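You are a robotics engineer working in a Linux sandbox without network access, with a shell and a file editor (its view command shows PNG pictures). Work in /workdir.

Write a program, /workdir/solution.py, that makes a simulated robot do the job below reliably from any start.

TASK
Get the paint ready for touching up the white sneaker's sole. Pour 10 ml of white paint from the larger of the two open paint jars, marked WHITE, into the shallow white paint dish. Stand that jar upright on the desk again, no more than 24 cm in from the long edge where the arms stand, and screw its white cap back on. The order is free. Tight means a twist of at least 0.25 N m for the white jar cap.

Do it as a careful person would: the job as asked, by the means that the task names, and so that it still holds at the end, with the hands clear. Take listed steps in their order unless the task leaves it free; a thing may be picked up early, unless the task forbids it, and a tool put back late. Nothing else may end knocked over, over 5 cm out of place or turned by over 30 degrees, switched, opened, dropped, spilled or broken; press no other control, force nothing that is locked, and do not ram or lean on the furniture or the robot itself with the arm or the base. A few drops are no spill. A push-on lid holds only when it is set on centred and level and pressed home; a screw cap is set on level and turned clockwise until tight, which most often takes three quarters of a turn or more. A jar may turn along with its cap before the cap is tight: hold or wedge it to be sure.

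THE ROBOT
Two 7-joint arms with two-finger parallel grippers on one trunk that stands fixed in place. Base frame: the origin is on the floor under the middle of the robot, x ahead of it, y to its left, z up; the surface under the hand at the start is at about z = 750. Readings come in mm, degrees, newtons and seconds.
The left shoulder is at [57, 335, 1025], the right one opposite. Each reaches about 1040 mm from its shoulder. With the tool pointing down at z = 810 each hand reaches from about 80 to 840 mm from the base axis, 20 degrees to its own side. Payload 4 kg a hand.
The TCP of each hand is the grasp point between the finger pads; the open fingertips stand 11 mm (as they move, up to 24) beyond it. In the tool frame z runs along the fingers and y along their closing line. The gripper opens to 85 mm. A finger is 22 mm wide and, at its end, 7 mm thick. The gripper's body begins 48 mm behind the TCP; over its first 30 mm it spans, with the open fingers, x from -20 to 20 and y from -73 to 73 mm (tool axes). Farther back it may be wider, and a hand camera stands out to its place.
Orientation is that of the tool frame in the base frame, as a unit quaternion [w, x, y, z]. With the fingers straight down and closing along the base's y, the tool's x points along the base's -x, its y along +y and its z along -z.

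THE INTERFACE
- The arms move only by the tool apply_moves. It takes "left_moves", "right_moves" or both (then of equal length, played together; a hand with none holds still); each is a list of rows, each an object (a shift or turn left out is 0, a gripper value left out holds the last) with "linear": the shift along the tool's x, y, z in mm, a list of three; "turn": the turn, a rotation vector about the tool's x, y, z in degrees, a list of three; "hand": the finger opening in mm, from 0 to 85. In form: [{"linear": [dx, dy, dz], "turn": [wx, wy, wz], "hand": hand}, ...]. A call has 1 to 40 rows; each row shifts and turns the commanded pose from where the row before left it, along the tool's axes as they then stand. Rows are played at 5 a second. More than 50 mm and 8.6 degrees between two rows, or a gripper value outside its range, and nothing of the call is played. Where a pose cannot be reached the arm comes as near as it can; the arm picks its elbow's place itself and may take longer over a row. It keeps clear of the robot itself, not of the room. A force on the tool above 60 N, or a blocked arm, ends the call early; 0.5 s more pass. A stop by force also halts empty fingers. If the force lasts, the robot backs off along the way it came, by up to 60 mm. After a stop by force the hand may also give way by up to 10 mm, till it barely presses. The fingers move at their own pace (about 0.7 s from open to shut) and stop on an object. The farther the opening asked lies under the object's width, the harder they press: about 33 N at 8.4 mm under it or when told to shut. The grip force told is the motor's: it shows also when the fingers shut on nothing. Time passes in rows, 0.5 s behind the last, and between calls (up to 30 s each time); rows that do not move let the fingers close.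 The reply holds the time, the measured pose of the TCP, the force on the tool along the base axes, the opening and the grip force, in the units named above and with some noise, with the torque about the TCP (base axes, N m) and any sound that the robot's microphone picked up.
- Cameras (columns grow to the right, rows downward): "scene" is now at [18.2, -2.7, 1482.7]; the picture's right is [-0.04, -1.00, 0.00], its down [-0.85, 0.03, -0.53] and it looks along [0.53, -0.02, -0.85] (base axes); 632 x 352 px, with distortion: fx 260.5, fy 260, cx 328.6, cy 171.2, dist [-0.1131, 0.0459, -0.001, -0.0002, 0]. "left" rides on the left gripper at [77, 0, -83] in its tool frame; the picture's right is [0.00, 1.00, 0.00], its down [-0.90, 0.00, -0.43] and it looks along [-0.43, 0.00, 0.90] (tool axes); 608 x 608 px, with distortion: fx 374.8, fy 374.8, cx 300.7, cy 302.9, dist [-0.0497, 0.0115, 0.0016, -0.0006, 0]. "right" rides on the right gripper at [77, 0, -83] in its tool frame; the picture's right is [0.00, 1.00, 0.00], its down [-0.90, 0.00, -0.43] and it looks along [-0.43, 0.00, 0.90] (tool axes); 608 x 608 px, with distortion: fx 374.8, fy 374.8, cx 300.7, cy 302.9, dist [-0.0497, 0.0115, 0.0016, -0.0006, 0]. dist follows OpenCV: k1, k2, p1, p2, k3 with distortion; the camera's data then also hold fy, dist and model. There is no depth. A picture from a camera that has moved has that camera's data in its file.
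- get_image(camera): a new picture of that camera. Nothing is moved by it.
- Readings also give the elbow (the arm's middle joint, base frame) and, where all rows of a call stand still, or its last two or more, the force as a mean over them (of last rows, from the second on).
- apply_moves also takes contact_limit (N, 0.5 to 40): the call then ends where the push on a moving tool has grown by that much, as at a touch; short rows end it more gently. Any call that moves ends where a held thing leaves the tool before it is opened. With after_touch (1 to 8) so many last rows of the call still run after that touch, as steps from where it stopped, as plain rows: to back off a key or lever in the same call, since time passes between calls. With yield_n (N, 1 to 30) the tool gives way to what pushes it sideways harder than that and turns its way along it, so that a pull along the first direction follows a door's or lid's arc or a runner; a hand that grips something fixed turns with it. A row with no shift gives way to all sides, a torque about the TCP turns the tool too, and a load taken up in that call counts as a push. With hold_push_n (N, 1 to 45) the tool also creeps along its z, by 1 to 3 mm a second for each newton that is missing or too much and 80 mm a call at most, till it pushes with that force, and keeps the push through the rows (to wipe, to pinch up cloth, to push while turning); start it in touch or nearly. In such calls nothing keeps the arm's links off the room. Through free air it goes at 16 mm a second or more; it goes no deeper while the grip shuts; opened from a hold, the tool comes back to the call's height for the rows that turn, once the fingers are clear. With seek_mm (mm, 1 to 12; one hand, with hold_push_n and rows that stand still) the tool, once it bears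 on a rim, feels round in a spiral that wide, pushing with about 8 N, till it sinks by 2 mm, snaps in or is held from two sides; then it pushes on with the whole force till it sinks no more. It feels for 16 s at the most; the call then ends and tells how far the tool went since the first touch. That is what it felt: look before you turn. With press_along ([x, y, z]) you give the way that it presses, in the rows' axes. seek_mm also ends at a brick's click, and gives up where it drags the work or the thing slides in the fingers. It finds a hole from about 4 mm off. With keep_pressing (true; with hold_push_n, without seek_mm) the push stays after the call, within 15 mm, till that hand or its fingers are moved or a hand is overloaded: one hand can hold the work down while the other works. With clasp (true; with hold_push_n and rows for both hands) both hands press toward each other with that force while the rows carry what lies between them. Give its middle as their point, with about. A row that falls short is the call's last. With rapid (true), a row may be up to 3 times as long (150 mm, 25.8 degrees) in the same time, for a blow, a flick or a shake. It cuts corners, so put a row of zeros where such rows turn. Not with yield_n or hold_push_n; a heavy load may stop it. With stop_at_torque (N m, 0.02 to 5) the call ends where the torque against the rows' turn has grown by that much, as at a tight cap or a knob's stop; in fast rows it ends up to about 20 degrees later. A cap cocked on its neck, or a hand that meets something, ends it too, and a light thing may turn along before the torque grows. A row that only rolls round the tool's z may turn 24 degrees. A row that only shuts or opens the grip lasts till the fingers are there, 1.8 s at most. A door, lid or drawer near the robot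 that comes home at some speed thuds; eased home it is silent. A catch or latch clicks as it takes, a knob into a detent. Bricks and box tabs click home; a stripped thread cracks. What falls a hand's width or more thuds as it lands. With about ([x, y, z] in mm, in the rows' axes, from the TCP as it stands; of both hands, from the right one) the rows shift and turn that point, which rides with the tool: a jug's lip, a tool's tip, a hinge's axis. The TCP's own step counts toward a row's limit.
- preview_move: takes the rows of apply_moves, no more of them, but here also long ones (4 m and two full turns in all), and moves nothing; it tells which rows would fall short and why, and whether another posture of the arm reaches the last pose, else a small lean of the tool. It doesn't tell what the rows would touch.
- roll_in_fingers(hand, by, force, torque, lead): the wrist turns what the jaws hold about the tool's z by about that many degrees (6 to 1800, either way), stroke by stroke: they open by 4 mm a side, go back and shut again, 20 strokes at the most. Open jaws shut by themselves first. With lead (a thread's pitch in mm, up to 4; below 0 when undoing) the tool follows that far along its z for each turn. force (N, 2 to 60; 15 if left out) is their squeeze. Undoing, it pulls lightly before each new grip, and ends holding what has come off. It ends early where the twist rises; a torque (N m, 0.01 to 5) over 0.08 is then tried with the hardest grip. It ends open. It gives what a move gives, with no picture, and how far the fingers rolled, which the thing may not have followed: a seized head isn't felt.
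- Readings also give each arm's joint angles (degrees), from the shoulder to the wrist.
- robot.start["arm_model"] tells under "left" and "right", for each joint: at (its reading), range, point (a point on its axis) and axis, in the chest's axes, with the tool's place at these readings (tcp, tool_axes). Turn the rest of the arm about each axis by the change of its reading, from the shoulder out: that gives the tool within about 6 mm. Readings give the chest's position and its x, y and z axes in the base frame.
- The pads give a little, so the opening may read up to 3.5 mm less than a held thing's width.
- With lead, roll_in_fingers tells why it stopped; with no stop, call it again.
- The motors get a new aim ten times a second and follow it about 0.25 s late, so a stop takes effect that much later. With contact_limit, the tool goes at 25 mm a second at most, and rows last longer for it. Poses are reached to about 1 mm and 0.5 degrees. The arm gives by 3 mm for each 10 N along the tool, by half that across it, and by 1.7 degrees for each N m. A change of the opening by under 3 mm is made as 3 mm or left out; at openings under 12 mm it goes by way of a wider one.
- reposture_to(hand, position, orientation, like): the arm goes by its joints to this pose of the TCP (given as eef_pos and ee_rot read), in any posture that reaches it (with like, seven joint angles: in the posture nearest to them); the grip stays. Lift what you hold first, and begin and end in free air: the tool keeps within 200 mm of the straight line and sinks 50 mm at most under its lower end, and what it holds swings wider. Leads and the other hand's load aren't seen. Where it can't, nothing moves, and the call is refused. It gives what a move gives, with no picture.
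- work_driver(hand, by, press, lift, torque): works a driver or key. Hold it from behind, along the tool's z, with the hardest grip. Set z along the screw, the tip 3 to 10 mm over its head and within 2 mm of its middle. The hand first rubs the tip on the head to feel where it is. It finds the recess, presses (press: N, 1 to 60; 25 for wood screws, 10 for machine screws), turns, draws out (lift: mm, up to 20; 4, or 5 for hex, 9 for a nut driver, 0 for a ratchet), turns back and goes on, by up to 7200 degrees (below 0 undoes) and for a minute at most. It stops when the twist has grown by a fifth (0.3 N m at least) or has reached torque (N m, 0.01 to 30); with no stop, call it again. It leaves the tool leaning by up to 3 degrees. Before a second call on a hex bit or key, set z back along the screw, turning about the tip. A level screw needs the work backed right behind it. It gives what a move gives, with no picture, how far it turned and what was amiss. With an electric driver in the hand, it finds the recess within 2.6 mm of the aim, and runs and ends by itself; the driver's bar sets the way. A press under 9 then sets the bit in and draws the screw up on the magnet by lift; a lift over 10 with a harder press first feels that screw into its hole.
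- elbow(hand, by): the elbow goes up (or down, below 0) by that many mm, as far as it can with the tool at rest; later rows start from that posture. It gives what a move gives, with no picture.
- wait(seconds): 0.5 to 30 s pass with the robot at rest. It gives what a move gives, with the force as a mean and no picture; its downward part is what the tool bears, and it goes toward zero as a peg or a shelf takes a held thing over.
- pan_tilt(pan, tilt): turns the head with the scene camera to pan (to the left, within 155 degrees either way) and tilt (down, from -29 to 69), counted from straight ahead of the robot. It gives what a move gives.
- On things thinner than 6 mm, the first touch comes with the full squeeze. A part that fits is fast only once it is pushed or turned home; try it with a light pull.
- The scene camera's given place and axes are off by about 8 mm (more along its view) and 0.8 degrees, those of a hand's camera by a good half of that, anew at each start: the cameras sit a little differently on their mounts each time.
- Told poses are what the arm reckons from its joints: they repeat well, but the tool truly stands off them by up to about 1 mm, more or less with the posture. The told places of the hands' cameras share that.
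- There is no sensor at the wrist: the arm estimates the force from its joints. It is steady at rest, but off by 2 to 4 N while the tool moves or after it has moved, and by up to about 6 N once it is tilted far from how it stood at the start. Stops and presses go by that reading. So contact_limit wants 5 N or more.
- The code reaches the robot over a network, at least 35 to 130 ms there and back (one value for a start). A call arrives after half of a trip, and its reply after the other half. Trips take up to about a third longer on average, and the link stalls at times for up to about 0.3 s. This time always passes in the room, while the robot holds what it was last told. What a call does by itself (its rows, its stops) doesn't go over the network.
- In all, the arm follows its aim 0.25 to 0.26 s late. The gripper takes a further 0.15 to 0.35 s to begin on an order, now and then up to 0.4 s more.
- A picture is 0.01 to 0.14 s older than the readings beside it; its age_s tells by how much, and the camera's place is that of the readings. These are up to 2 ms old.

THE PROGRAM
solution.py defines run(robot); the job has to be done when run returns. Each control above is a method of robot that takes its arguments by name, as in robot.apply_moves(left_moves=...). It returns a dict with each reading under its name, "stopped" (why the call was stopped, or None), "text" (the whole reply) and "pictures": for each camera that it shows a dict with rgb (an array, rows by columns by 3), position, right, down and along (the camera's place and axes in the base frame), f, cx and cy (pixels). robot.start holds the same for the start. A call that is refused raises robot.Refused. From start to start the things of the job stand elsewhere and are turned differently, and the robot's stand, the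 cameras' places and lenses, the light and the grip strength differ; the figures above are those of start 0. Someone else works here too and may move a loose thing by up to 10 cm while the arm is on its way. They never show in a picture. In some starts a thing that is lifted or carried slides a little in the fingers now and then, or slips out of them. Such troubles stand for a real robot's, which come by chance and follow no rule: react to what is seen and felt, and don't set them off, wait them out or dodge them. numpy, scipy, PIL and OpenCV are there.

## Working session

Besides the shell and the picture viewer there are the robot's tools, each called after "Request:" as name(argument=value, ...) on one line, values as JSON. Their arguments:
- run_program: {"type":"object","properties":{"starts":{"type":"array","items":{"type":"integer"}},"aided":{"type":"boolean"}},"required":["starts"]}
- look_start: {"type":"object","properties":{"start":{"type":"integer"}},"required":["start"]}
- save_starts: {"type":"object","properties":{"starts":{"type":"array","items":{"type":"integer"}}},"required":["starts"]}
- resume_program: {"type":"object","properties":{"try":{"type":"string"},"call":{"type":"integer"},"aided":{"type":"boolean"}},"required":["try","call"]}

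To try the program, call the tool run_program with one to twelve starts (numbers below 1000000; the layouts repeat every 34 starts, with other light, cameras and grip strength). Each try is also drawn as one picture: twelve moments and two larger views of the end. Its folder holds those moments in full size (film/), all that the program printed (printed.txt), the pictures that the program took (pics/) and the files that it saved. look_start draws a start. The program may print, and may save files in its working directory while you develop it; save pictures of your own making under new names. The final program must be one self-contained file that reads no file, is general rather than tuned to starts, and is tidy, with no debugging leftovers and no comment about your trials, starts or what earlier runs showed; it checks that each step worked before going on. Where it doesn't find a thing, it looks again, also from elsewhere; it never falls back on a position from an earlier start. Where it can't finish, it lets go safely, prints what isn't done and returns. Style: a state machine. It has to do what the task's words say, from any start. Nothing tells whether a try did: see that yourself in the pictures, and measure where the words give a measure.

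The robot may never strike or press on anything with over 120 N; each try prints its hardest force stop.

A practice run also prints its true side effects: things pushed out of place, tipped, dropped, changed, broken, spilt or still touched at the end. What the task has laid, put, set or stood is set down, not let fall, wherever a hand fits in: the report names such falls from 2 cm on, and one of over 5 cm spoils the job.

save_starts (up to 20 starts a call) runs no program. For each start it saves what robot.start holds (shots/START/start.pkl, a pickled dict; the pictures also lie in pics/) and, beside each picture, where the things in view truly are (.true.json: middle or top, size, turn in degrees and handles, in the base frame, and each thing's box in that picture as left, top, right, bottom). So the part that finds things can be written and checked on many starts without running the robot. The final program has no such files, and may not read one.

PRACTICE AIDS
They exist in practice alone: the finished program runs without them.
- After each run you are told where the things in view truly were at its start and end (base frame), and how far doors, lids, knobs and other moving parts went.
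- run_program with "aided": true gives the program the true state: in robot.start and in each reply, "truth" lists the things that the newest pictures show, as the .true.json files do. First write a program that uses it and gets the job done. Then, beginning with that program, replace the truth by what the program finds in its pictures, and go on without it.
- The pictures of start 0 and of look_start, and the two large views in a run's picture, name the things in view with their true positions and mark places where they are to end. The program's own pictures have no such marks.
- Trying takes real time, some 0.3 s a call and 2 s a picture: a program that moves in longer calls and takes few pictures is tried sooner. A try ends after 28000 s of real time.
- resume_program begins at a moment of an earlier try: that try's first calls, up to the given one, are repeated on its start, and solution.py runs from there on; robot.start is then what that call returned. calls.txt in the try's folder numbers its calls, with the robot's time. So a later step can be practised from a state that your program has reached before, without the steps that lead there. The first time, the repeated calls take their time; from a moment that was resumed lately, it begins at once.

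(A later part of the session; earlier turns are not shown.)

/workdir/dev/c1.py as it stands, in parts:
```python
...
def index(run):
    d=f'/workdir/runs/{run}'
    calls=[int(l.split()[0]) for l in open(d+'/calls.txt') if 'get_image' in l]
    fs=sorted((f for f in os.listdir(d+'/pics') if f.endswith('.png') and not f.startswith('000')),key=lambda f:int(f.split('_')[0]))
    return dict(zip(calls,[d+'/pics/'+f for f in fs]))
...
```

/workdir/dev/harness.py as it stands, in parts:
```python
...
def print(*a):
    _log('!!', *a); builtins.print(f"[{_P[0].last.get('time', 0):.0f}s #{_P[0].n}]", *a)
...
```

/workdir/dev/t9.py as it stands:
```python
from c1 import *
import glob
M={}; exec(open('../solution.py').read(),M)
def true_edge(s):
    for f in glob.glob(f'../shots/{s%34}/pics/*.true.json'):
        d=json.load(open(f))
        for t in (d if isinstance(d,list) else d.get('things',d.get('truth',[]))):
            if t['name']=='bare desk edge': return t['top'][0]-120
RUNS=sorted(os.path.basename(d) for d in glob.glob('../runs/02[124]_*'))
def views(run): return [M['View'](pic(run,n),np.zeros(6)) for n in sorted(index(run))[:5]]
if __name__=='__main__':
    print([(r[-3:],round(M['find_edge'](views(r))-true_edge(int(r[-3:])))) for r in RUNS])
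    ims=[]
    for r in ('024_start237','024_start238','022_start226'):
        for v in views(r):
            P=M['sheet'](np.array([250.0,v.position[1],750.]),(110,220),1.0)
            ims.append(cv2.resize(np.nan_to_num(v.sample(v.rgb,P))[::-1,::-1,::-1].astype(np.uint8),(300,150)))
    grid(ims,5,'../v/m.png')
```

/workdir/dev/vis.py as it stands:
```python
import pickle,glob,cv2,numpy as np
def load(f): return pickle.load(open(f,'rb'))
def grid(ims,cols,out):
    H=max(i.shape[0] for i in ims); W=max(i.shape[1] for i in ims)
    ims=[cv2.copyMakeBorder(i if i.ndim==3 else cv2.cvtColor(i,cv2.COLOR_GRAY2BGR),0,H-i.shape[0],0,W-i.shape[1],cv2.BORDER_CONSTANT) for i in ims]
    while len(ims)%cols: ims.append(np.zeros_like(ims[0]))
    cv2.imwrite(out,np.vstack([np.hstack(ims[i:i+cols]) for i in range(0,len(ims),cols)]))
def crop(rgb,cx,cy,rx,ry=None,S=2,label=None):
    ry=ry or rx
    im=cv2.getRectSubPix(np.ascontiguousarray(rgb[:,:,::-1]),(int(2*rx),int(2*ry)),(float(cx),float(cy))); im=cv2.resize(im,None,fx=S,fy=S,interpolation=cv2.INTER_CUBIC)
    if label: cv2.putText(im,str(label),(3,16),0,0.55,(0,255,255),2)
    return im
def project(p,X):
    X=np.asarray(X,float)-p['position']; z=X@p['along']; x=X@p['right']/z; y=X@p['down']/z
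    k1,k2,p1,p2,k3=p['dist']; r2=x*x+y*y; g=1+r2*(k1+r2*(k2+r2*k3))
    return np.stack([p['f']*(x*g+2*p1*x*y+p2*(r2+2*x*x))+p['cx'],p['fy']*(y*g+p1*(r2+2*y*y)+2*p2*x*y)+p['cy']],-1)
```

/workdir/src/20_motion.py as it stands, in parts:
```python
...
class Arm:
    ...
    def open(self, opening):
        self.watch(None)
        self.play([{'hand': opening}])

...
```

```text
truly, at the end (base frame, mm): white paint jar middle [282.0, 170.0, 771.0], turned -24.0 degrees; white paint dish middle [288.0, -267.0, 764.0], turned 48.0 degrees; bare desk edge top [330.0, -125.0, 750.0], turned 180.0 degrees; white jar cap middle [282.0, 170.0, 789.0], turned -90.0 degrees; black jar cap middle [486.0, 172.0, 789.0], turned -90.0 degrees; small spray bottle middle [530.0, 520.0, 862.0], turned -150.0 degrees; black paint jar middle [486.0, 172.0, 771.0], turned -90.0 degrees; yellow jar cap middle [484.0, 96.0, 789.0], turned -90.0 degrees; yellow paint jar middle [484.0, 96.0, 771.0], turned -90.0 degrees; red jar cap middle [547.0, 116.0, 789.0], turned -90.0 degrees; red paint jar middle [547.0, 116.0, 771.0], turned -90.0 degrees; sponge middle [520.0, 380.0, 766.0]; water bottle middle [530.0, 670.0, 856.0], turned 180.0 degrees; green jar cap middle [610.0, 128.0, 789.0], turned -90.0 degrees; green paint jar middle [610.0, 128.0, 771.0], turned -90.0 degrees; left desk drawer middle [309.0, 435.0, 633.0], slid to 0.0 (shut 0.0, open 220.0)
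truly, parts that move: left desk drawer slides from 0 (shut) to 220 (open) mm: 0 at the start, 0 to 0 on the way, 0 at the end; middle desk drawer slides from 0 (shut) to 220 (open) mm: 0 at the start, 0 to 0 on the way, 0 at the end; kitchen scale tare button slides from 0 (shut) to 2 (open) mm: -0 at the start, -0 to -0 on the way, -0 at the end; spare caps drawer slides from 0 (shut) to 120 (open) mm: 0 at the start, 0 to 0 on the way, 0 at the end; eyelets drawer slides from 0 (shut) to 120 (open) mm: 0 at the start, 0 to 0 on the way, 0 at the end; right desk drawer slides from 0 (shut) to 220 (open) mm: 0 at the start, 0 to 0 on the way, 0 at the end; chalk drawer slides from 0 (shut) to 120 (open) mm: 0 at the start, 0 to 0 on the way, 0 at the end; erasers drawer slides from 0 (shut) to 120 (open) mm: 0 at the start, 0 to 0 on the way, 0 at the end
DISH_TO_SCALE: the dish is not where it was seen
Done: 12 g of paint are in the dish, and the jar is shut tight.

start 316: the program ran to its end; ended at 368 s after 265 calls; force stops 0; side effects: none; picture: runs/028_start316/film.png
truly, at the start (base frame, mm): white paint jar middle [406.0, -115.0, 771.0], turned 177.0 degrees; white paint dish middle [257.0, -69.0, 764.0], turned 117.0 degrees; bare desk edge top [330.0, -75.0, 750.0], turned 180.0 degrees; yellow paint brush middle [484.0, -419.0, 837.0], turned -178.0 degrees; red paint brush middle [484.0, -432.0, 838.0], turned 179.0 degrees; rinsing cup middle [496.0, -263.0, 793.0], turned 180.0 degrees; wax dauber middle [492.0, -342.0, 785.0], turned 180.0 degrees; brush pot middle [505.0, -425.0, 800.0], turned 180.0 degrees; yellow jar cap middle [484.0, 146.0, 789.0], turned -90.0 degrees; black jar cap middle [486.0, 222.0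, 789.0], turned -90.0 degrees; red jar cap middle [547.0, 166.0, 789.0], turned -90.0 degrees; yellow paint jar middle [484.0, 146.0, 771.0], turned -90.0 degrees; open wax tin middle [590.0, -395.0, 760.0], turned 180.0 degrees; black paint jar middle [486.0, 222.0, 771.0], turned -90.0 degrees; red paint jar middle [547.0, 166.0, 771.0], turned -90.0 degrees; green jar cap middle [610.0, 178.0, 789.0], turned -90.0 degrees
truly, at the end (base frame, mm): white paint jar middle [278.0, 222.0, 771.0], turned -17.0 degrees; white paint dish middle [260.0, -68.0, 764.0], turned 116.0 degrees; bare desk edge top [330.0, -75.0, 750.0], turned 180.0 degrees; white jar cap middle [278.0, 222.0, 789.0], turned -86.0 degrees; black jar cap middle [486.0, 222.0, 789.0], turned -90.0 degrees; yellow jar cap middle [484.0, 146.0, 789.0], turned -90.0 degrees; black paint jar middle [486.0, 222.0, 771.0], turned -90.0 degrees; small spray bottle middle [530.0, 570.0, 862.0], turned -150.0 degrees; yellow paint jar middle [484.0, 146.0, 771.0], turned -90.0 degrees; red jar cap middle [547.0, 166.0, 789.0], turned -90.0 degrees; red paint jar middle [547.0, 166.0, 771.0], turned -90.0 degrees; sponge middle [520.0, 430.0, 766.0]; green jar cap middle [610.0, 178.0, 789.0], turned -90.0 degrees; green paint jar middle [610.0, 178.0, 771.0], turned -90.0 degrees; water bottle middle [530.0, 720.0, 856.0], turned 180.0 degrees; left desk drawer middle [309.0, 485.0, 633.0], slid to 0.0 (shut 0.0, open 220.0)
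truly, parts that move: left desk drawer slides from 0 (shut) to 220 (open) mm: 0 at the start, 0 to 0 on the way, 0 at the end; middle desk drawer slides from 0 (shut) to 220 (open) mm: 0 at the start, 0 to 0 on the way, 0 at the end; kitchen scale tare button slides from 0 (shut) to 2 (open) mm: -0 at the start, -0 to -0 on the way, -0 at the end; spare caps drawer slides from 0 (shut) to 120 (open) mm: 0 at the start, 0 to 0 on the way, 0 at the end; eyelets drawer slides from 0 (shut) to 120 (open) mm: 0 at the start, 0 to 0 on the way, 0 at the end; right desk drawer slides from 0 (shut) to 220 (open) mm: 0 at the start, 0 to 0 on the way, 0 at the end; chalk drawer slides from 0 (shut) to 120 (open) mm: 0 at the start, 0 to 0 on the way, 0 at the end
Done: 12 g of paint are in the dish, and the jar is shut tight.

start 317: the program ran to its end; ended at 409 s after 265 calls; force stops 0; side effects: none; picture: runs/028_start317/film.png
truly, at the start (base frame, mm): white paint jar middle [408.0, 182.0, 771.0], turned 120.0 degrees; white paint dish middle [356.0, -71.0, 764.0], turned -7.0 degrees; bare desk edge top [330.0, -125.0, 750.0], turned 180.0 degrees; black jar cap middle [486.0, 172.0, 789.0], turned -90.0 degrees; folded cleaning cloth middle [555.0, -40.0, 753.0], its own corners [[617.0, 30.0, 751.0], [610.0, 30.0, 753.0], [611.0, 26.0, 754.0], [615.0, 23.0, 756.0]], 27% lying open; black paint jar middle [486.0, 172.0, 771.0], turned -90.0 degrees; red jar cap middle [547.0, 116.0, 789.0], turned -90.0 degrees; rinsing cup middle [496.0, -313.0, 793.0], turned 180.0 degrees; yellow jar cap middle [484.0, 96.0, 789.0], turned -90.0 degrees; sponge middle [520.0, 380.0, 766.0]; green jar cap middle [610.0, 128.0, 789.0], turned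 -90.0 degrees; red paint jar middle [547.0, 116.0, 771.0], turned -90.0 degrees; yellow paint jar middle [484.0, 96.0, 771.0], turned -90.0 degrees; power bank middle [743.0, -140.0, 758.0], turned 162.0 degrees; paper tissue middle [727.0, -213.0, 757.0], its own corners [[838.0, -181.0, 761.0], [702.0, -137.0, 769.0], [606.0, -270.0, 750.0], [760.0, -267.0, 750.0]], 100% lying open; green paint jar middle [610.0, 128.0, 771.0], turned -90.0 degrees
truly, at the end (base frame, mm): white paint jar middle [271.0, 172.0, 771.0], turned -78.0 degrees; white paint dish middle [357.0, -71.0, 764.0], turned -6.0 degrees; bare desk edge top [330.0, -125.0, 750.0], turned 180.0 degrees; white jar cap middle [271.0, 172.0, 789.0], turned -94.0 degrees; black jar cap middle [486.0, 172.0, 789.0], turned -90.0 degrees; small spray bottle middle [530.0, 520.0, 862.0], turned -150.0 degrees; black paint jar middle [486.0, 172.0, 771.0], turned -90.0 degrees; yellow jar cap middle [484.0, 96.0, 789.0], turned -90.0 degrees; yellow paint jar middle [484.0, 96.0, 771.0], turned -90.0 degrees; red jar cap middle [547.0, 116.0, 789.0], turned -90.0 degrees; red paint jar middle [547.0, 116.0, 771.0], turned -90.0 degrees; sponge middle [520.0, 380.0, 766.0]; water bottle middle [530.0, 670.0, 856.0], turned 180.0 degrees; green jar cap middle [610.0, 128.0, 789.0], turned -90.0 degrees; green paint jar middle [610.0, 128.0, 771.0], turned -90.0 degrees; left desk drawer middle [309.0, 435.0, 633.0], slid to 0.0 (shut 0.0, open 220.0)
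truly, parts that move: left desk drawer slides from 0 (shut) to 220 (open) mm: 0 at the start, 0 to 0 on the way, 0 at the end; middle desk drawer slides from 0 (shut) to 220 (open) mm: 0 at the start, 0 to 0 on the way, 0 at the end; small spray bottle trigger turns from 0 (shut) to 20 (open) degrees: -0 at the start, -0 to -0 on the way, -0 at the end; right desk drawer slides from 0 (shut) to 220 (open) mm: 0 at the start, 0 to 0 on the way, 0 at the end; kitchen scale tare button slides from 0 (shut) to 2 (open) mm: -0 at the start, -0 to -0 on the way, -0 at the end; eyelets drawer slides from 0 (shut) to 120 (open) mm: 0 at the start, 0 to 0 on the way, 0 at the end
Done: 12 g of paint are in the dish, and the jar is shut tight.

start 318: the program ran to its end; ended at 750 s after 527 calls; force stops 0; side effects: none; picture: runs/028_start318/film.png
truly, at the start (base frame, mm): white paint jar middle [359.0, -1.0, 771.0], turned -92.0 degrees; white paint dish middle [488.0, -207.0, 764.0], turned -120.0 degrees; bare desk edge top [380.0, -125.0, 750.0], turned 180.0 degrees; yellow jar cap middle [534.0, 96.0, 789.0], turned -90.0 degrees; red jar cap middle [597.0, 116.0, 789.0], turned -90.0 degrees; black jar cap middle [536.0, 172.0, 789.0], turned -90.0 degrees; yellow paint jar middle [534.0, 96.0, 771.0], turned -90.0 degrees; red paint jar middle [597.0, 116.0, 771.0], turned -90.0 degrees; black paint jar middle [536.0, 172.0, 771.0], turned -90.0 degrees; green jar cap middle [660.0, 128.0, 789.0], turned -90.0 degrees; green paint jar middle [660.0, 128.0, 771.0], turned -90.0 degrees; white jar cap middle [380.0, 80.0, 756.0], turned 180.0 degrees; folded cleaning cloth middle [605.0, -40.0, 753.0], its own corners [[667.0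, 30.0, 751.0], [660.0, 30.0, 753.0], [661.0, 26.0, 754.0], [665.0, 23.0, 756.0]], 27% lying open; rinsing cup middle [546.0, -313.0, 793.0], turned 180.0 degrees; mixing cup middle [735.0, 138.0, 773.0], turned 180.0 degrees; yellow paint brush middle [534.0, -469.0, 837.0], turned -178.0 degrees
truly, at the end (base frame, mm): white paint jar middle [327.0, 171.0, 771.0], turned -77.0 degrees; white paint dish middle [424.0, -194.0, 764.0], turned -107.0 degrees; bare desk edge top [380.0, -125.0, 750.0], turned 180.0 degrees; white jar cap middle [327.0, 171.0, 789.0], turned -113.0 degrees; black jar cap middle [536.0, 172.0, 789.0], turned -90.0 degrees; yellow jar cap middle [534.0, 96.0, 789.0], turned -90.0 degrees; black paint jar middle [536.0, 172.0, 771.0], turned -90.0 degrees; yellow paint jar middle [534.0, 96.0, 771.0], turned -90.0 degrees; small spray bottle middle [580.0, 520.0, 862.0], turned -150.0 degrees; red jar cap middle [597.0, 116.0, 789.0], turned -90.0 degrees; red paint jar middle [597.0, 116.0, 771.0], turned -90.0 degrees; sponge middle [570.0, 380.0, 766.0]; green jar cap middle [660.0, 128.0, 789.0], turned -90.0 degrees; water bottle middle [580.0, 670.0, 856.0], turned 180.0 degrees; green paint jar middle [660.0, 128.0, 771.0], turned -90.0 degrees; left desk drawer middle [359.0, 435.0, 633.0], slid to 0.0 (shut 0.0, open 220.0)
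truly, parts that move: left desk drawer slides from 0 (shut) to 220 (open) mm: 0 at the start, 0 to 0 on the way, 0 at the end; middle desk drawer slides from 0 (shut) to 220 (open) mm: 0 at the start, 0 to 0 on the way, 0 at the end; kitchen scale tare button slides from 0 (shut) to 2 (open) mm: -0 at the start, -0 to -0 on the way, -0 at the end
DISH_TO_SCALE: the dish is not where it was seen
DISH_TO_SCALE: the dish slipped in the fingers
DISH_TO_SCALE: the dish slipped in the fingers
POUR: the jar slipped in the fingers
POUR: the jar slipped in the fingers
POUR: the jar slipped in the fingers
POUR: the jar slipped in the fingers
POUR: the jar slipped in the fingers
Done: 12 g of paint are in the dish, and the jar is shut tight.

start 319: the program ran to its end; ended at 375 s after 268 calls; force stops 0; side effects: none; picture: runs/028_start319/film.png
truly, at the start (base frame, mm): white paint jar middle [298.0, 62.0, 771.0], turned -163.0 degrees; white paint dish middle [250.0, -178.0, 764.0], turned 70.0 degrees; bare desk edge top [330.0, -25.0, 750.0], turned 180.0 degrees; yellow jar cap middle [484.0, 196.0, 789.0], turned -90.0 degrees; red jar cap middle [547.0, 216.0, 789.0], turned -90.0 degrees; black jar cap middle [486.0, 272.0, 789.0], turned -90.0 degrees; green jar cap middle [610.0, 228.0, 789.0], turned -90.0 degrees; yellow paint jar middle [484.0, 196.0, 771.0], turned -90.0 degrees; red paint jar middle [547.0, 216.0, 771.0], turned -90.0 degrees; yellow paint brush middle [484.0, -369.0, 837.0], turned -178.0 degrees; red paint brush middle [484.0, -382.0, 838.0], turned 179.0 degrees; black paint jar middle [486.0, 272.0, 771.0], turned -90.0 degrees; green paint jar middle [610.0, 228.0, 771.0], turned -90.0 degrees;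 rinsing cup middle [496.0, -213.0, 793.0], turned 180.0 degrees; folded cleaning cloth middle [555.0, 60.0, 753.0], its own corners [[617.0, 130.0, 751.0], [610.0, 130.0, 753.0], [611.0, 126.0, 754.0], [615.0, 123.0, 756.0]], 27% lying open; wax dauber middle [492.0, -292.0, 785.0], turned 180.0 degrees
truly, at the end (base frame, mm): white paint jar middle [313.0, 70.0, 771.0], turned -167.0 degrees; white paint dish middle [250.0, -179.0, 764.0], turned 69.0 degrees; bare desk edge top [330.0, -25.0, 750.0], turned 180.0 degrees; yellow jar cap middle [484.0, 196.0, 789.0], turned -90.0 degrees; black jar cap middle [486.0, 272.0, 789.0], turned -90.0 degrees; white jar cap middle [313.0, 70.0, 789.0], turned -88.0 degrees; yellow paint jar middle [484.0, 196.0, 771.0], turned -90.0 degrees; black paint jar middle [486.0, 272.0, 771.0], turned -90.0 degrees; red jar cap middle [547.0, 216.0, 789.0], turned -90.0 degrees; small spray bottle trigger middle [557.0, 635.0, 930.0], turned to -0.0 degrees (shut 0.0, open 20.0); small spray bottle middle [530.0, 620.0, 862.0], turned -150.0 degrees; red paint jar middle [547.0, 216.0, 771.0], turned -90.0 degrees; sponge middle [520.0, 480.0, 766.0]; green jar cap middle [610.0, 228.0, 789.0], turned -90.0 degrees; green paint jar middle [610.0, 228.0, 771.0], turned -90.0 degrees; folded cleaning cloth middle [555.0, 60.0, 753.0], its own corners [[617.0, 130.0, 751.0], [610.0, 130.0, 753.0], [611.0, 126.0, 754.0], [615.0, 123.0, 756.0]], 27% lying open
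truly, parts that move: small spray bottle trigger turns from 0 (shut) to 20 (open) degrees: -0 at the start, -0 to -0 on the way, -0 at the end; middle desk drawer slides from 0 (shut) to 220 (open) mm: 0 at the start, 0 to 0 on the way, 0 at the end; kitchen scale tare button slides from 0 (shut) to 2 (open) mm: -0 at the start, -0 to -0 on the way, -0 at the end; left desk drawer slides from 0 (shut) to 220 (open) mm: 0 at the start, 0 to 0 on the way, 0 at the end; spare caps drawer slides from 0 (shut) to 120 (open) mm: 0 at the start, 0 to 0 on the way, 0 at the end; wedges drawer slides from 0 (shut) to 120 (open) mm: 0 at the start, 0 to 0 on the way, 0 at the end; eyelets drawer slides from 0 (shut) to 120 (open) mm: 0 at the start, 0 to 0 on the way, 0 at the end; right desk drawer slides from 0 (shut) to 220 (open) mm: 0 at the start, 0 to 0 on the way, 0 at the end
Done: 12 g of paint are in the dish, and the jar is shut tight.

start 320: the program ran to its end; ended at 485 s after 323 calls; force stops 0; side effects: none; picture: runs/028_start320/film.png
truly, at the start (base frame, mm): white paint jar middle [449.0, -146.0, 771.0], turned 127.0 degrees; white paint dish middle [271.0, -122.0, 764.0], turned -134.0 degrees; bare desk edge top [330.0, -75.0, 750.0], turned 180.0 degrees; red jar cap middle [547.0, 166.0, 789.0], turned -90.0 degrees; yellow jar cap middle [484.0, 146.0, 789.0], turned -90.0 degrees; green jar cap middle [610.0, 178.0, 789.0], turned -90.0 degrees; black jar cap middle [486.0, 222.0, 789.0], turned -90.0 degrees; red paint jar middle [547.0, 166.0, 771.0], turned -90.0 degrees; yellow paint jar middle [484.0, 146.0, 771.0], turned -90.0 degrees; red paint brush middle [484.0, -432.0, 838.0], turned 179.0 degrees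; yellow paint brush middle [484.0, -419.0, 837.0], turned -178.0 degrees; green paint jar middle [610.0, 178.0, 771.0], turned -90.0 degrees; black paint jar middle [486.0, 222.0, 771.0], turned -90.0 degrees; folded cleaning cloth middle [555.0, 10.0, 753.0], its own corners [[617.0, 80.0, 751.0], [610.0, 80.0, 753.0], [611.0, 76.0, 754.0], [615.0, 73.0, 756.0]], 27% lying open; mixing cup middle [685.0, 188.0, 773.0], turned 180.0 degrees; rinsing cup middle [496.0, -263.0, 793.0], turned 180.0 degrees
truly, at the end (base frame, mm): white paint jar middle [276.0, 224.0, 771.0], turned -106.0 degrees; white paint dish middle [278.0, -215.0, 764.0], turned -136.0 degrees; bare desk edge top [330.0, -75.0, 750.0], turned 180.0 degrees; white jar cap middle [276.0, 224.0, 789.0], turned -123.0 degrees; black jar cap middle [486.0, 222.0, 789.0], turned -90.0 degrees; yellow jar cap middle [484.0, 146.0, 789.0], turned -90.0 degrees; black paint jar middle [486.0, 222.0, 771.0], turned -90.0 degrees; small spray bottle middle [530.0, 570.0, 862.0], turned -150.0 degrees; yellow paint jar middle [484.0, 146.0, 771.0], turned -90.0 degrees; red jar cap middle [547.0, 166.0, 789.0], turned -90.0 degrees; red paint jar middle [547.0, 166.0, 771.0], turned -90.0 degrees; sponge middle [520.0, 430.0, 766.0]; green jar cap middle [610.0, 178.0, 789.0], turned -90.0 degrees; green paint jar middle [610.0, 178.0, 771.0], turned -90.0 degrees; water bottle middle [530.0, 720.0, 856.0], turned 180.0 degrees; left desk drawer middle [309.0, 485.0, 633.0], slid to 0.0 (shut 0.0, open 220.0)
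truly, parts that move: left desk drawer slides from 0 (shut) to 220 (open) mm: 0 at the start, 0 to 0 on the way, 0 at the end; middle desk drawer slides from 0 (shut) to 220 (open) mm: 0 at the start, 0 to 0 on the way, 0 at the end; kitchen scale tare button slides from 0 (shut) to 2 (open) mm: -0 at the start, -0 to -0 on the way, -0 at the end; eyelets drawer slides from 0 (shut) to 120 (open) mm: 0 at the start, 0 to 0 on the way, 0 at the end; chalk drawer slides from 0 (shut) to 120 (open) mm: 0 at the start, 0 to 0 on the way, 0 at the end; right desk drawer slides from 0 (shut) to 220 (open) mm: 0 at the start, 0 to 0 on the way, 0 at the end; heel pads drawer slides from 0 (shut) to 120 (open) mm: 0 at the start, 0 to 0 on the way, 0 at the end
DISH_TO_SCALE: the dish is not where it was seen
Done: 12 g of paint are in the dish, and the jar is shut tight.

start 321: the program ran to its end; ended at 446 s after 283 calls; force stops 0; side effects: none; picture: runs/028_start321/film.png
truly, at the start (base frame, mm): white paint jar middle [359.0, -85.0, 771.0], turned -138.0 degrees; white paint dish middle [486.0, -196.0, 764.0], turned 175.0 degrees; bare desk edge top [380.0, -125.0, 750.0], turned 180.0 degrees; yellow jar cap middle [534.0, 96.0, 789.0], turned -90.0 degrees; red jar cap middle [597.0, 116.0, 789.0], turned -90.0 degrees; black jar cap middle [536.0, 172.0, 789.0], turned -90.0 degrees; yellow paint jar middle [534.0, 96.0, 771.0], turned -90.0 degrees; green jar cap middle [660.0, 128.0, 789.0], turned -90.0 degrees; red paint brush middle [534.0, -482.0, 838.0], turned 179.0 degrees; yellow paint brush middle [534.0, -469.0, 837.0], turned -178.0 degrees; red paint jar middle [597.0, 116.0, 771.0], turned -90.0 degrees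; black paint jar middle [536.0, 172.0, 771.0], turned -90.0 degrees; green paint jar middle [660.0, 128.0, 771.0], turned -90.0 degrees; rinsing cup middle [546.0, -313.0, 793.0], turned 180.0 degrees; folded cleaning cloth middle [605.0, -40.0, 753.0], its own corners [[667.0, 30.0, 751.0], [660.0, 30.0, 753.0], [661.0, 26.0, 754.0], [665.0, 23.0, 756.0]], 27% lying open; wax dauber middle [542.0, -392.0, 785.0], turned 180.0 degrees
truly, at the end (base frame, mm): white paint jar middle [324.0, 167.0, 771.0], turned -137.0 degrees; white paint dish middle [467.0, -257.0, 764.0], turned 179.0 degrees; bare desk edge top [380.0, -125.0, 750.0], turned 180.0 degrees; white jar cap middle [324.0, 167.0, 789.0], turned -89.0 degrees; black jar cap middle [536.0, 172.0, 789.0], turned -90.0 degrees; black paint jar middle [536.0, 172.0, 771.0], turned -90.0 degrees; yellow jar cap middle [534.0, 96.0, 789.0], turned -90.0 degrees; yellow paint jar middle [534.0, 96.0, 771.0], turned -90.0 degrees; small spray bottle middle [580.0, 520.0, 862.0], turned -150.0 degrees; red jar cap middle [597.0, 116.0, 789.0], turned -90.0 degrees; red paint jar middle [597.0, 116.0, 771.0], turned -90.0 degrees; sponge middle [570.0, 380.0, 766.0]; green jar cap middle [660.0, 128.0, 789.0], turned -90.0 degrees; water bottle middle [580.0, 670.0, 856.0], turned 180.0 degrees; green paint jar middle [660.0, 128.0, 771.0], turned -90.0 degrees; left desk drawer middle [359.0, 435.0, 633.0], slid to 0.0 (shut 0.0, open 220.0)
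truly, parts that move: left desk drawer slides from 0 (shut) to 220 (open) mm: 0 at the start, 0 to 0 on the way, 0 at the end; middle desk drawer slides from 0 (shut) to 220 (open) mm: 0 at the start, 0 to 0 on the way, 0 at the end; small spray bottle trigger turns from 0 (shut) to 20 (open) degrees: -0 at the start, -0 to -0 on the way, -0 at the end; right desk drawer slides from 0 (shut) to 220 (open) mm: 0 at the start, 0 to 0 on the way, 0 at the end; kitchen scale tare button slides from 0 (shut) to 2 (open) mm: -0 at the start, -0 to -0 on the way, -0 at the end; heel pads drawer slides from 0 (shut) to 120 (open) mm: 0 at the start, 0 to 0 on the way, 0 at the end; eyelets drawer slides from 0 (shut) to 120 (open) mm: 0 at the start, 0 to 0 on the way, 0 at the end; spare caps drawer slides from 0 (shut) to 120 (open) mm: 0 at the start, 0 to 0 on the way, 0 at the end
DISH_TO_SCALE: the dish is not where it was seen
Done: 12 g of paint are in the dish, and the jar is shut tight.

start 322: the program ran to its end; ended at 404 s after 289 calls; force stops 0; side effects: none; picture: runs/028_start322/film.png
truly, at the start (base frame, mm): white paint jar middle [419.0, 34.0, 771.0], turned -150.0 degrees; white paint dish middle [261.0, -179.0, 764.0], turned -149.0 degrees; bare desk edge top [330.0, -25.0, 750.0], turned -180.0 degrees; yellow jar cap middle [484.0, 196.0, 789.0], turned -90.0 degrees; red jar cap middle [547.0, 216.0, 789.0], turned -90.0 degrees; black jar cap middle [486.0, 272.0, 789.0], turned -90.0 degrees; green jar cap middle [610.0, 228.0, 789.0], turned -90.0 degrees; yellow paint jar middle [484.0, 196.0, 771.0], turned -90.0 degrees; red paint jar middle [547.0, 216.0, 771.0], turned -90.0 degrees; black paint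 jar middle [486.0, 272.0, 771.0], turned -90.0 degrees; green paint jar middle [610.0, 228.0, 771.0], turned -90.0 degrees; rinsing cup middle [496.0, -213.0, 793.0], turned 180.0 degrees; yellow paint brush middle [484.0, -369.0, 837.0], turned -178.0 degrees; red paint brush middle [485.0, -382.0, 838.0], turned 179.0 degrees; folded cleaning cloth middle [555.0, 60.0, 753.0], its own corners [[617.0, 130.0, 751.0], [610.0, 131.0, 753.0], [611.0, 127.0, 754.0], [615.0, 123.0, 756.0]], 27% lying open; mixing cup middle [685.0, 238.0, 773.0], turned 180.0 degrees
truly, at the end (base frame, mm): white paint jar middle [313.0, 69.0, 771.0], turned 13.0 degrees; white paint dish middle [260.0, -182.0, 764.0], turned -46.0 degrees; bare desk edge top [330.0, -25.0, 750.0], turned -180.0 degrees; yellow jar cap middle [484.0, 196.0, 789.0], turned -90.0 degrees; black jar cap middle [486.0, 272.0, 789.0], turned -90.0 degrees; white jar cap middle [313.0, 69.0, 789.0], turned -94.0 degrees; yellow paint jar middle [484.0, 196.0, 771.0], turned -90.0 degrees; black paint jar middle [486.0, 272.0, 771.0], turned -90.0 degrees; red jar cap middle [547.0, 216.0, 789.0], turned -90.0 degrees; small spray bottle middle [530.0, 620.0, 862.0], turned -150.0 degrees; red paint jar middle [547.0, 216.0, 771.0], turned -90.0 degrees; sponge middle [520.0, 480.0, 766.0]; green jar cap middle [610.0, 228.0, 789.0], turned -90.0 degrees; green paint jar middle [610.0, 228.0, 771.0], turned -90.0 degrees; folded cleaning cloth middle [555.0, 60.0, 753.0], its own corners [[617.0, 130.0, 751.0], [610.0, 131.0, 753.0], [611.0, 127.0, 754.0], [615.0, 123.0, 756.0]], 27% lying open; left desk drawer middle [309.0, 535.0, 633.0], slid to 0.0 (shut 0.0, open 220.0)
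truly, parts that move: small spray bottle trigger turns from 0 (shut) to 20 (open) degrees: -0 at the start, -0 to -0 on the way, -0 at the end; left desk drawer slides from 0 (shut) to 220 (open) mm: 0 at the start, 0 to 0 on the way, 0 at the end; middle desk drawer slides from 0 (shut) to 220 (open) mm: 0 at the start, 0 to 0 on the way, 0 at the end; kitchen scale tare button slides from 0 (shut) to 2 (open) mm: -0 at the start, -0 to -0 on the way, -0 at the end; spare caps drawer slides from 0 (shut) to 120 (open) mm: 0 at the start, 0 to 0 on the way, 0 at the end; wedges drawer slides from 0 (shut) to 120 (open) mm: 0 at the start, 0 to 0 on the way, 0 at the end; eyelets drawer slides from 0 (shut) to 120 (open) mm: 0 at the start, 0 to 0 on the way, 0 at the end; right desk drawer slides from 0 (shut) to 220 (open) mm: 0 at the start, 0 to 0 on the way, 0 at the end
DISH_TO_SCALE: the dish slipped in the fingers
Done: 12 g of paint are in the dish, and the jar is shut tight.

start 339: the program ran to its end; ended at 576 s after 403 calls; force stops 0; side effects: none; picture: runs/028_start339/film.png
truly, at the start (base frame, mm): white paint jar middle [279.0, -71.0, 771.0], turned 156.0 degrees; white paint dish middle [284.0, -182.0, 764.0], turned 100.0 degrees; bare desk edge top [380.0, -25.0, 750.0], turned 180.0 degrees; yellow paint brush middle [534.0, -369.0, 837.0], turned -178.0 degrees; red paint brush middle [534.0, -382.0, 838.0], turned 179.0 degrees; wax dauber middle [542.0, -292.0, 785.0], turned 180.0 degrees; rinsing cup middle [546.0, -213.0, 793.0], turned 180.0 degrees; brush pot middle [555.0, -375.0, 800.0], turned 180.0 degrees; open wax tin middle [640.0, -345.0, 760.0], turned 180.0 degrees; yellow jar cap middle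 [534.0, 196.0, 789.0], turned -90.0 degrees; yellow paint jar middle [534.0, 196.0, 771.0], turned -90.0 degrees; white jar cap middle [380.0, 180.0, 756.0], turned 180.0 degrees; red jar cap middle [597.0, 216.0, 789.0], turned -90.0 degrees; black jar cap middle [536.0, 272.0, 789.0], turned -90.0 degrees; folded cleaning cloth middle [605.0, 60.0, 753.0], its own corners [[667.0, 130.0, 751.0], [660.0, 130.0, 753.0], [661.0, 126.0, 754.0], [665.0, 123.0, 756.0]], 27% lying open; grey insole middle [732.0, -227.0, 752.0], turned 3.0 degrees
truly, at the end (base frame, mm): white paint jar middle [369.0, 72.0, 771.0], turned 76.0 degrees; white paint dish middle [282.0, -183.0, 764.0], turned 119.0 degrees; bare desk edge top [380.0, -25.0, 750.0], turned 180.0 degrees; white jar cap middle [369.0, 72.0, 789.0], turned -107.0 degrees; yellow jar cap middle [534.0, 196.0, 789.0], turned -90.0 degrees; black jar cap middle [536.0, 272.0, 789.0], turned -90.0 degrees; yellow paint jar middle [534.0, 196.0, 771.0], turned -90.0 degrees; black paint jar middle [536.0, 272.0, 771.0], turned -90.0 degrees; red jar cap middle [597.0, 216.0, 789.0], turned -90.0 degrees; red paint jar middle [597.0, 216.0, 771.0], turned -90.0 degrees; small spray bottle middle [580.0, 620.0, 862.0], turned -150.0 degrees; green jar cap middle [660.0, 228.0, 789.0], turned -90.0 degrees; sponge middle [570.0, 480.0, 766.0]; green paint jar middle [660.0, 228.0, 771.0], turned -90.0 degrees; folded cleaning cloth middle [605.0, 60.0, 753.0], its own corners [[667.0, 130.0, 751.0], [660.0, 130.0, 753.0], [661.0, 126.0, 754.0], [665.0, 123.0, 756.0]], 27% lying open; left desk drawer middle [359.0, 535.0, 633.0], slid to 0.0 (shut 0.0, open 220.0)
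truly, parts that move: small spray bottle trigger turns from 0 (shut) to 20 (open) degrees: -0 at the start, -0 to -0 on the way, -0 at the end; left desk drawer slides from 0 (shut) to 220 (open) mm: 0 at the start, 0 to 0 on the way, 0 at the end; middle desk drawer slides from 0 (shut) to 220 (open) mm: 0 at the start, 0 to 0 on the way, 0 at the end; kitchen scale tare button slides from 0 (shut) to 2 (open) mm: -0 at the start, -0 to -0 on the way, -0 at the end; spare caps drawer slides from 0 (shut) to 120 (open) mm: 0 at the start, 0 to 0 on the way, 0 at the end; eyelets drawer slides from 0 (shut) to 120 (open) mm: 0 at the start, 0 to 0 on the way, 0 at the end; wedges drawer slides from 0 (shut) to 120 (open) mm: 0 at the start, 0 to 0 on the way, 0 at the end; right desk drawer slides from 0 (shut) to 220 (open) mm: 0 at the start, 0 to 0 on the way, 0 at the end
DISH_TO_SCALE: the dish slipped in the fingers
DISH_TO_SCALE: the dish slipped in the fingers
POUR: the jar slipped in the fingers
POUR: the jar slipped in the fingers
STAND_JAR: the jar slipped in the fingers
Done: 12 g of paint are in the dish, and the jar is shut tight.
```

```bash
cd /workdir && ls runs/028_start322 && head -c 1500 runs/028_start322/calls.txt && cat dev/t8.py && cat dev/t10.py && sed -n 1,60p dev/c1.py
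```

```text
calls.txt
film
film.png
pics
printed.txt
solution.py
1 3.3 s reposture_to
2 10.7 s apply_moves
3 12.4 s reposture_to
4 14.1 s apply_moves
5 14.2 s get_image
6 16.3 s apply_moves
7 16.4 s get_image
8 17.8 s apply_moves
9 17.8 s get_image
10 19.2 s apply_moves
11 19.3 s get_image
12 20.8 s apply_moves
13 20.8 s get_image
14 23.8 s apply_moves
15 24.1 s get_image
16 27.3 s apply_moves
17 27.4 s get_image
18 30.7 s apply_moves
19 30.7 s get_image
20 36.7 s apply_moves
21 36.7 s get_image
22 41.1 s apply_moves
23 43.1 s reposture_to
24 46.1 s apply_moves
25 46.2 s get_image
26 48.1 s apply_moves
27 48.2 s get_image
28 49.8 s apply_moves
29 49.8 s get_image
30 52.0 s apply_moves
31 52.0 s get_image
32 53.4 s apply_moves
33 53.5 s get_image
34 54.9 s apply_moves
35 54.9 s get_image
36 56.5 s apply_moves
37 56.5 s get_image
38 57.9 s apply_moves
39 58.0 s get_image
40 64.1 s apply_moves
41 64.2 s get_image
42 65.0 s apply_moves
43 65.8 s apply_moves
44 66.5 s apply_moves
45 66.6 s get_image
46 68.4 s apply_moves
47 70.3 s apply_moves
48 71.4 s apply_moves
49 74.7 s apply_moves
50 75.9 s apply_moves
51 77.7 s apply_moves
52 79.0 s apply_moves
53 80.2 s apply_moves
54 84.0 s apply_moves
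55 85.9 s reposture_to
56 89.0 s apply_moves
57 89.0 s get_image
58 91.0 s apply_moves
59 91.1 s get_image
60 93.2 s apply_moves
61 93.3 s get_image
62 94.7 s apply_moves
63 94.8 s get_image
64 96.1 s apply_moves
65 96.2 s get_image
66 97.7 s apply_moves
67 97.8 s get_image
68 99.3 s apply_moves
69 99.3 s get_image
70 101.5 s apply_moves
71 101.5 s get_imfrom c1 import *
END={221:((315,69),(384,-131)),222:((275,172),(326,-217)),223:((278,221),(357,-220)),224:((327,170),(308,-154)),225:((310,68),(388,-223)),226:((365,220),(450,124)),227:((274,171),(255,-161)),229:((272,168),(316,-153)),230:((326,219),(404,-7)),231:((313,71),(252,-93)),232:((270,218),(274,-184)),233:((269,172),(330,-108))}
ims=[]
for s,(j,d) in END.items():
    run=f'022_start{s}'; P=[pic(run,n) for n in sorted(index(run))[-8:]]
    for X,aim in ((np.array([*j,780.]),130),(np.array([*d,770.]),0)):
        p=min(P,key=lambda p:abs(p['position'][1]-X[1]-aim) if aim==0 or P[-1]['position'][1]-X[1]>60 else abs(p['position'][1]-X[1]+90))
        u=project(p,X); ims.append(crop(p['rgb'],u[0],u[1],75,S=1.6,label=s))
grid(ims,6,'../v/m.png')
from t9 import *
out=[]
for r in RUNS:
    rows=[]
    for v in views(r):
        P=M['sheet'](np.array([250.0,v.position[1],750.]),(110,220),1.0); sh=v.sample(v.shade,P)
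        rows.append(np.nan_to_num(np.minimum(sh[4:]-sh[:-4],0.5)).mean(1))
    st=np.mean(rows,0); x=P[2:-2,0,0]; e=true_edge(int(r[-3:]))
    near=np.abs(x-e)<16; pk=x[near][st[near].argmax()]
    out.append(f"{r[-3:]}:{e:.0f} {pk-e:+.0f} desk {st[near].max():.2f} before {st[x<pk-10].max():.2f} beyond {st[x>pk+10].max():.3f}")
for i in range(0,len(out),2): print(' | '.join(out[i:i+2]))
from vis import *
import json,sys,re,os,functools
@functools.lru_cache(None)
def index(run):
    d=f'/workdir/runs/{run}'
    calls=[int(l.split()[0]) for l in open(d+'/calls.txt') if 'get_image' in l]
    fs=sorted((f for f in os.listdir(d+'/pics') if f.endswith('.png') and not f.startswith('000')),key=lambda f:int(f.split('_')[0]))
    return dict(zip(calls,[d+'/pics/'+f for f in fs]))
def pic(run,n):
    f=index(run)[n]
    p=json.load(open(f[:-3]+'json'))
    for k in ('position','right','down','along'): p[k]=np.array(p[k])
    p['rgb']=cv2.imread(f)[:,:,::-1].copy(); return p
if __name__=='__main__':
    ims=[pic('013_start7',257)['rgb'][:,:,::-1],pic('013_start8',67)['rgb'][:,:,::-1],pic('013_start7',172)['rgb'][:,:,::-1],pic('013_start7',140)['rgb'][:,:,::-1]]
    grid(ims,2,'/workdir/v/m.png')
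```

View /workdir/runs/028_start318/film.png

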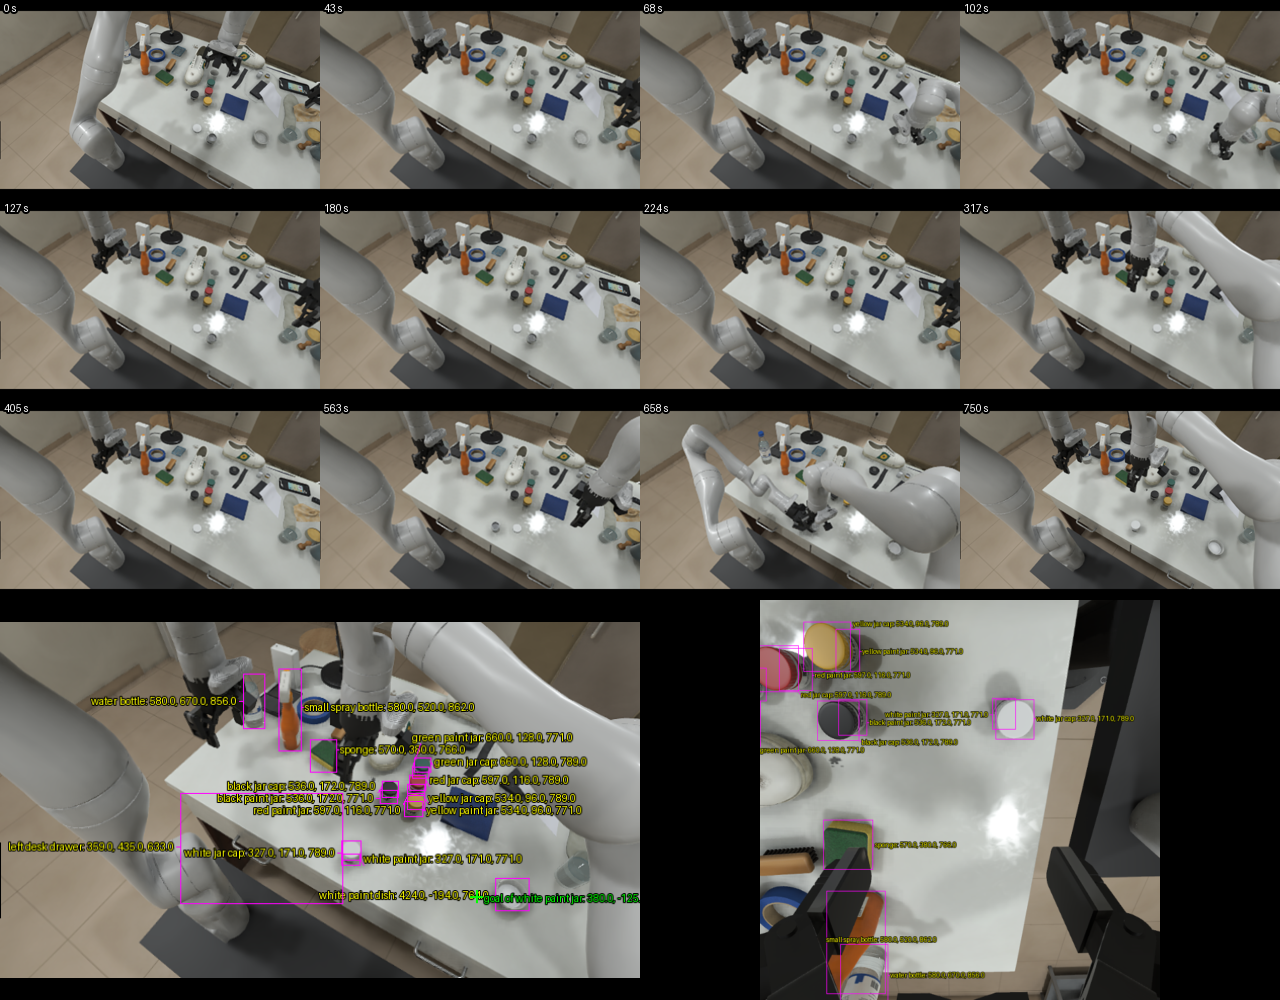

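```bash
cd /workdir/dev && cat > t12.py <<'EOF'
from c1 import *
import sys
run=sys.argv[1]
T={int(l.split()[0]):l.split()[1] for l in open(f'../runs/{run}/calls.txt')}
for n in sorted(index(run)):
    p=json.load(open(index(run)[n][:-3]+'json'))
    r=np.array(p['right']); 
    if p['position'][2]<1060:
        print(n,T[n],np.round(p['position']),'heading',round(np.degrees(np.arctan2(r[0],-r[1])),1),'along',np.round(p['along'],2))
EOF
python3 t12.py 028_start322 | head -60
```

```text
15 24.1 [330. 148. 916.] heading -90.0 along [-0.    0.43 -0.9 ]
17 27.4 [407. 179. 913.] heading -0.0 along [-0.43  0.   -0.9 ]
19 30.7 [329. 210. 915.] heading 89.9 along [ 0.   -0.43 -0.9 ]
41 64.2 [ 340. -135.  909.] heading 30.3 along [-0.5  -0.29 -0.81]
45 66.6 [ 338. -135.  869.] heading 29.8 along [-0.5  -0.29 -0.81]
73 107.9 [ 283. -564.  923.] heading -134.9 along [ 0.3   0.31 -0.9 ]
75 108.8 [ 282. -563.  883.] heading -134.9 along [ 0.3   0.31 -0.9 ]
103 152.2 [352. 102. 907.] heading 134.8 along [ 0.46 -0.46 -0.76]
107 154.7 [351. 100. 880.] heading 135.3 along [ 0.46 -0.46 -0.76]
114 171.9 [ 577. -704.  936.] heading -100.0 along [ 0.05  0.32 -0.95]
116 173.8 [ 573. -734.  937.] heading -100.0 along [ 0.05  0.31 -0.95]
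118 175.7 [ 572. -730.  939.] heading -100.1 along [ 0.05  0.28 -0.96]
120 177.6 [ 573. -726.  942.] heading -100.1 along [ 0.04  0.24 -0.97]
122 179.4 [ 573. -724.  944.] heading -100.1 along [ 0.04  0.22 -0.98]
124 181.2 [ 574. -720.  946.] heading -100.1 along [ 0.04  0.17 -0.98]
126 183.3 [ 572. -733.  936.] heading -100.0 along [ 0.05  0.31 -0.95]
128 185.6 [ 575. -717.  947.] heading -100.1 along [ 0.02  0.15 -0.99]
130 187.6 [ 576. -710.  951.] heading -100.1 along [ 0.02  0.08 -1.  ]
132 189.4 [ 577. -703.  954.] heading -100.1 along [ 0.    0.01 -1.  ]
134 191.3 [ 579. -695.  955.] heading -100.1 along [-0.01 -0.06 -1.  ]
136 193.2 [ 580. -689.  957.] heading -100.1 along [-0.03 -0.12 -0.99]
138 195.0 [ 579. -686.  957.] heading -100.1 along [-0.02 -0.13 -0.99]
140 196.9 [ 580. -687.  957.] heading -99.6 along [-0.03 -0.12 -0.99]
142 198.7 [ 580. -687.  956.] heading -100.1 along [-0.02 -0.13 -0.99]
144 200.6 [ 580. -687.  957.] heading -100.1 along [-0.02 -0.13 -0.99]
146 202.4 [ 582. -684.  958.] heading -100.1 along [-0.03 -0.15 -0.99]
148 204.3 [ 581. -679.  958.] heading -99.9 along [-0.03 -0.2  -0.98]
150 206.2 [ 581. -679.  957.] heading -99.9 along [-0.03 -0.2  -0.98]
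152 208.1 [ 582. -679.  958.] heading -100.4 along [-0.04 -0.2  -0.98]
154 209.9 [ 581. -675.  958.] heading -100.3 along [-0.04 -0.23 -0.97]
156 211.9 [ 582. -676.  958.] heading -99.8 along [-0.04 -0.23 -0.97]
158 213.7 [ 583. -675.  957.] heading -100.3 along [-0.04 -0.23 -0.97]
160 215.6 [ 581. -676.  957.] heading -99.8 along [-0.03 -0.23 -0.97]
162 217.4 [ 583. -673.  958.] heading -100.3 along [-0.05 -0.25 -0.97]
164 220.5 [ 572. -733.  936.] heading -100.0 along [ 0.05  0.31 -0.95]
189 259.5 [ 666. -606.  926.] heading 30.1 along [-0.5  -0.28 -0.82]
193 261.9 [ 665. -608.  886.] heading 29.9 along [-0.5  -0.29 -0.81]
202 278.8 [ 337. -135.  910.] heading 30.1 along [-0.5  -0.3  -0.81]
222 304.9 [367. 113. 931.] heading -60.1 along [-0.21  0.38 -0.9 ]
226 307.6 [368. 111. 873.] heading -60.1 along [-0.21  0.37 -0.9 ]
231 313.3 [317.  57. 879.] heading -62.1 along [-0.2   0.38 -0.9 ]
```

```bash
cd /workdir/dev && sed -i 's/^END=.*/END={306:((387,221),(397,-77)),307:((272,219),(319,-258)),308:((282,219),(388,-150)),312:((282,170),(288,-267)),316:((278,222),(260,-68)),317:((271,172),(357,-71)),318:((327,171),(424,-194)),319:((313,70),(250,-179)),320:((276,224),(278,-215)),321:((324,167),(467,-257)),322:((313,69),(260,-182)),339:((369,72),(282,-183))}/; s/022_start/028_start/' t8.py && python3 t8.py
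```

```text
(no output)
```

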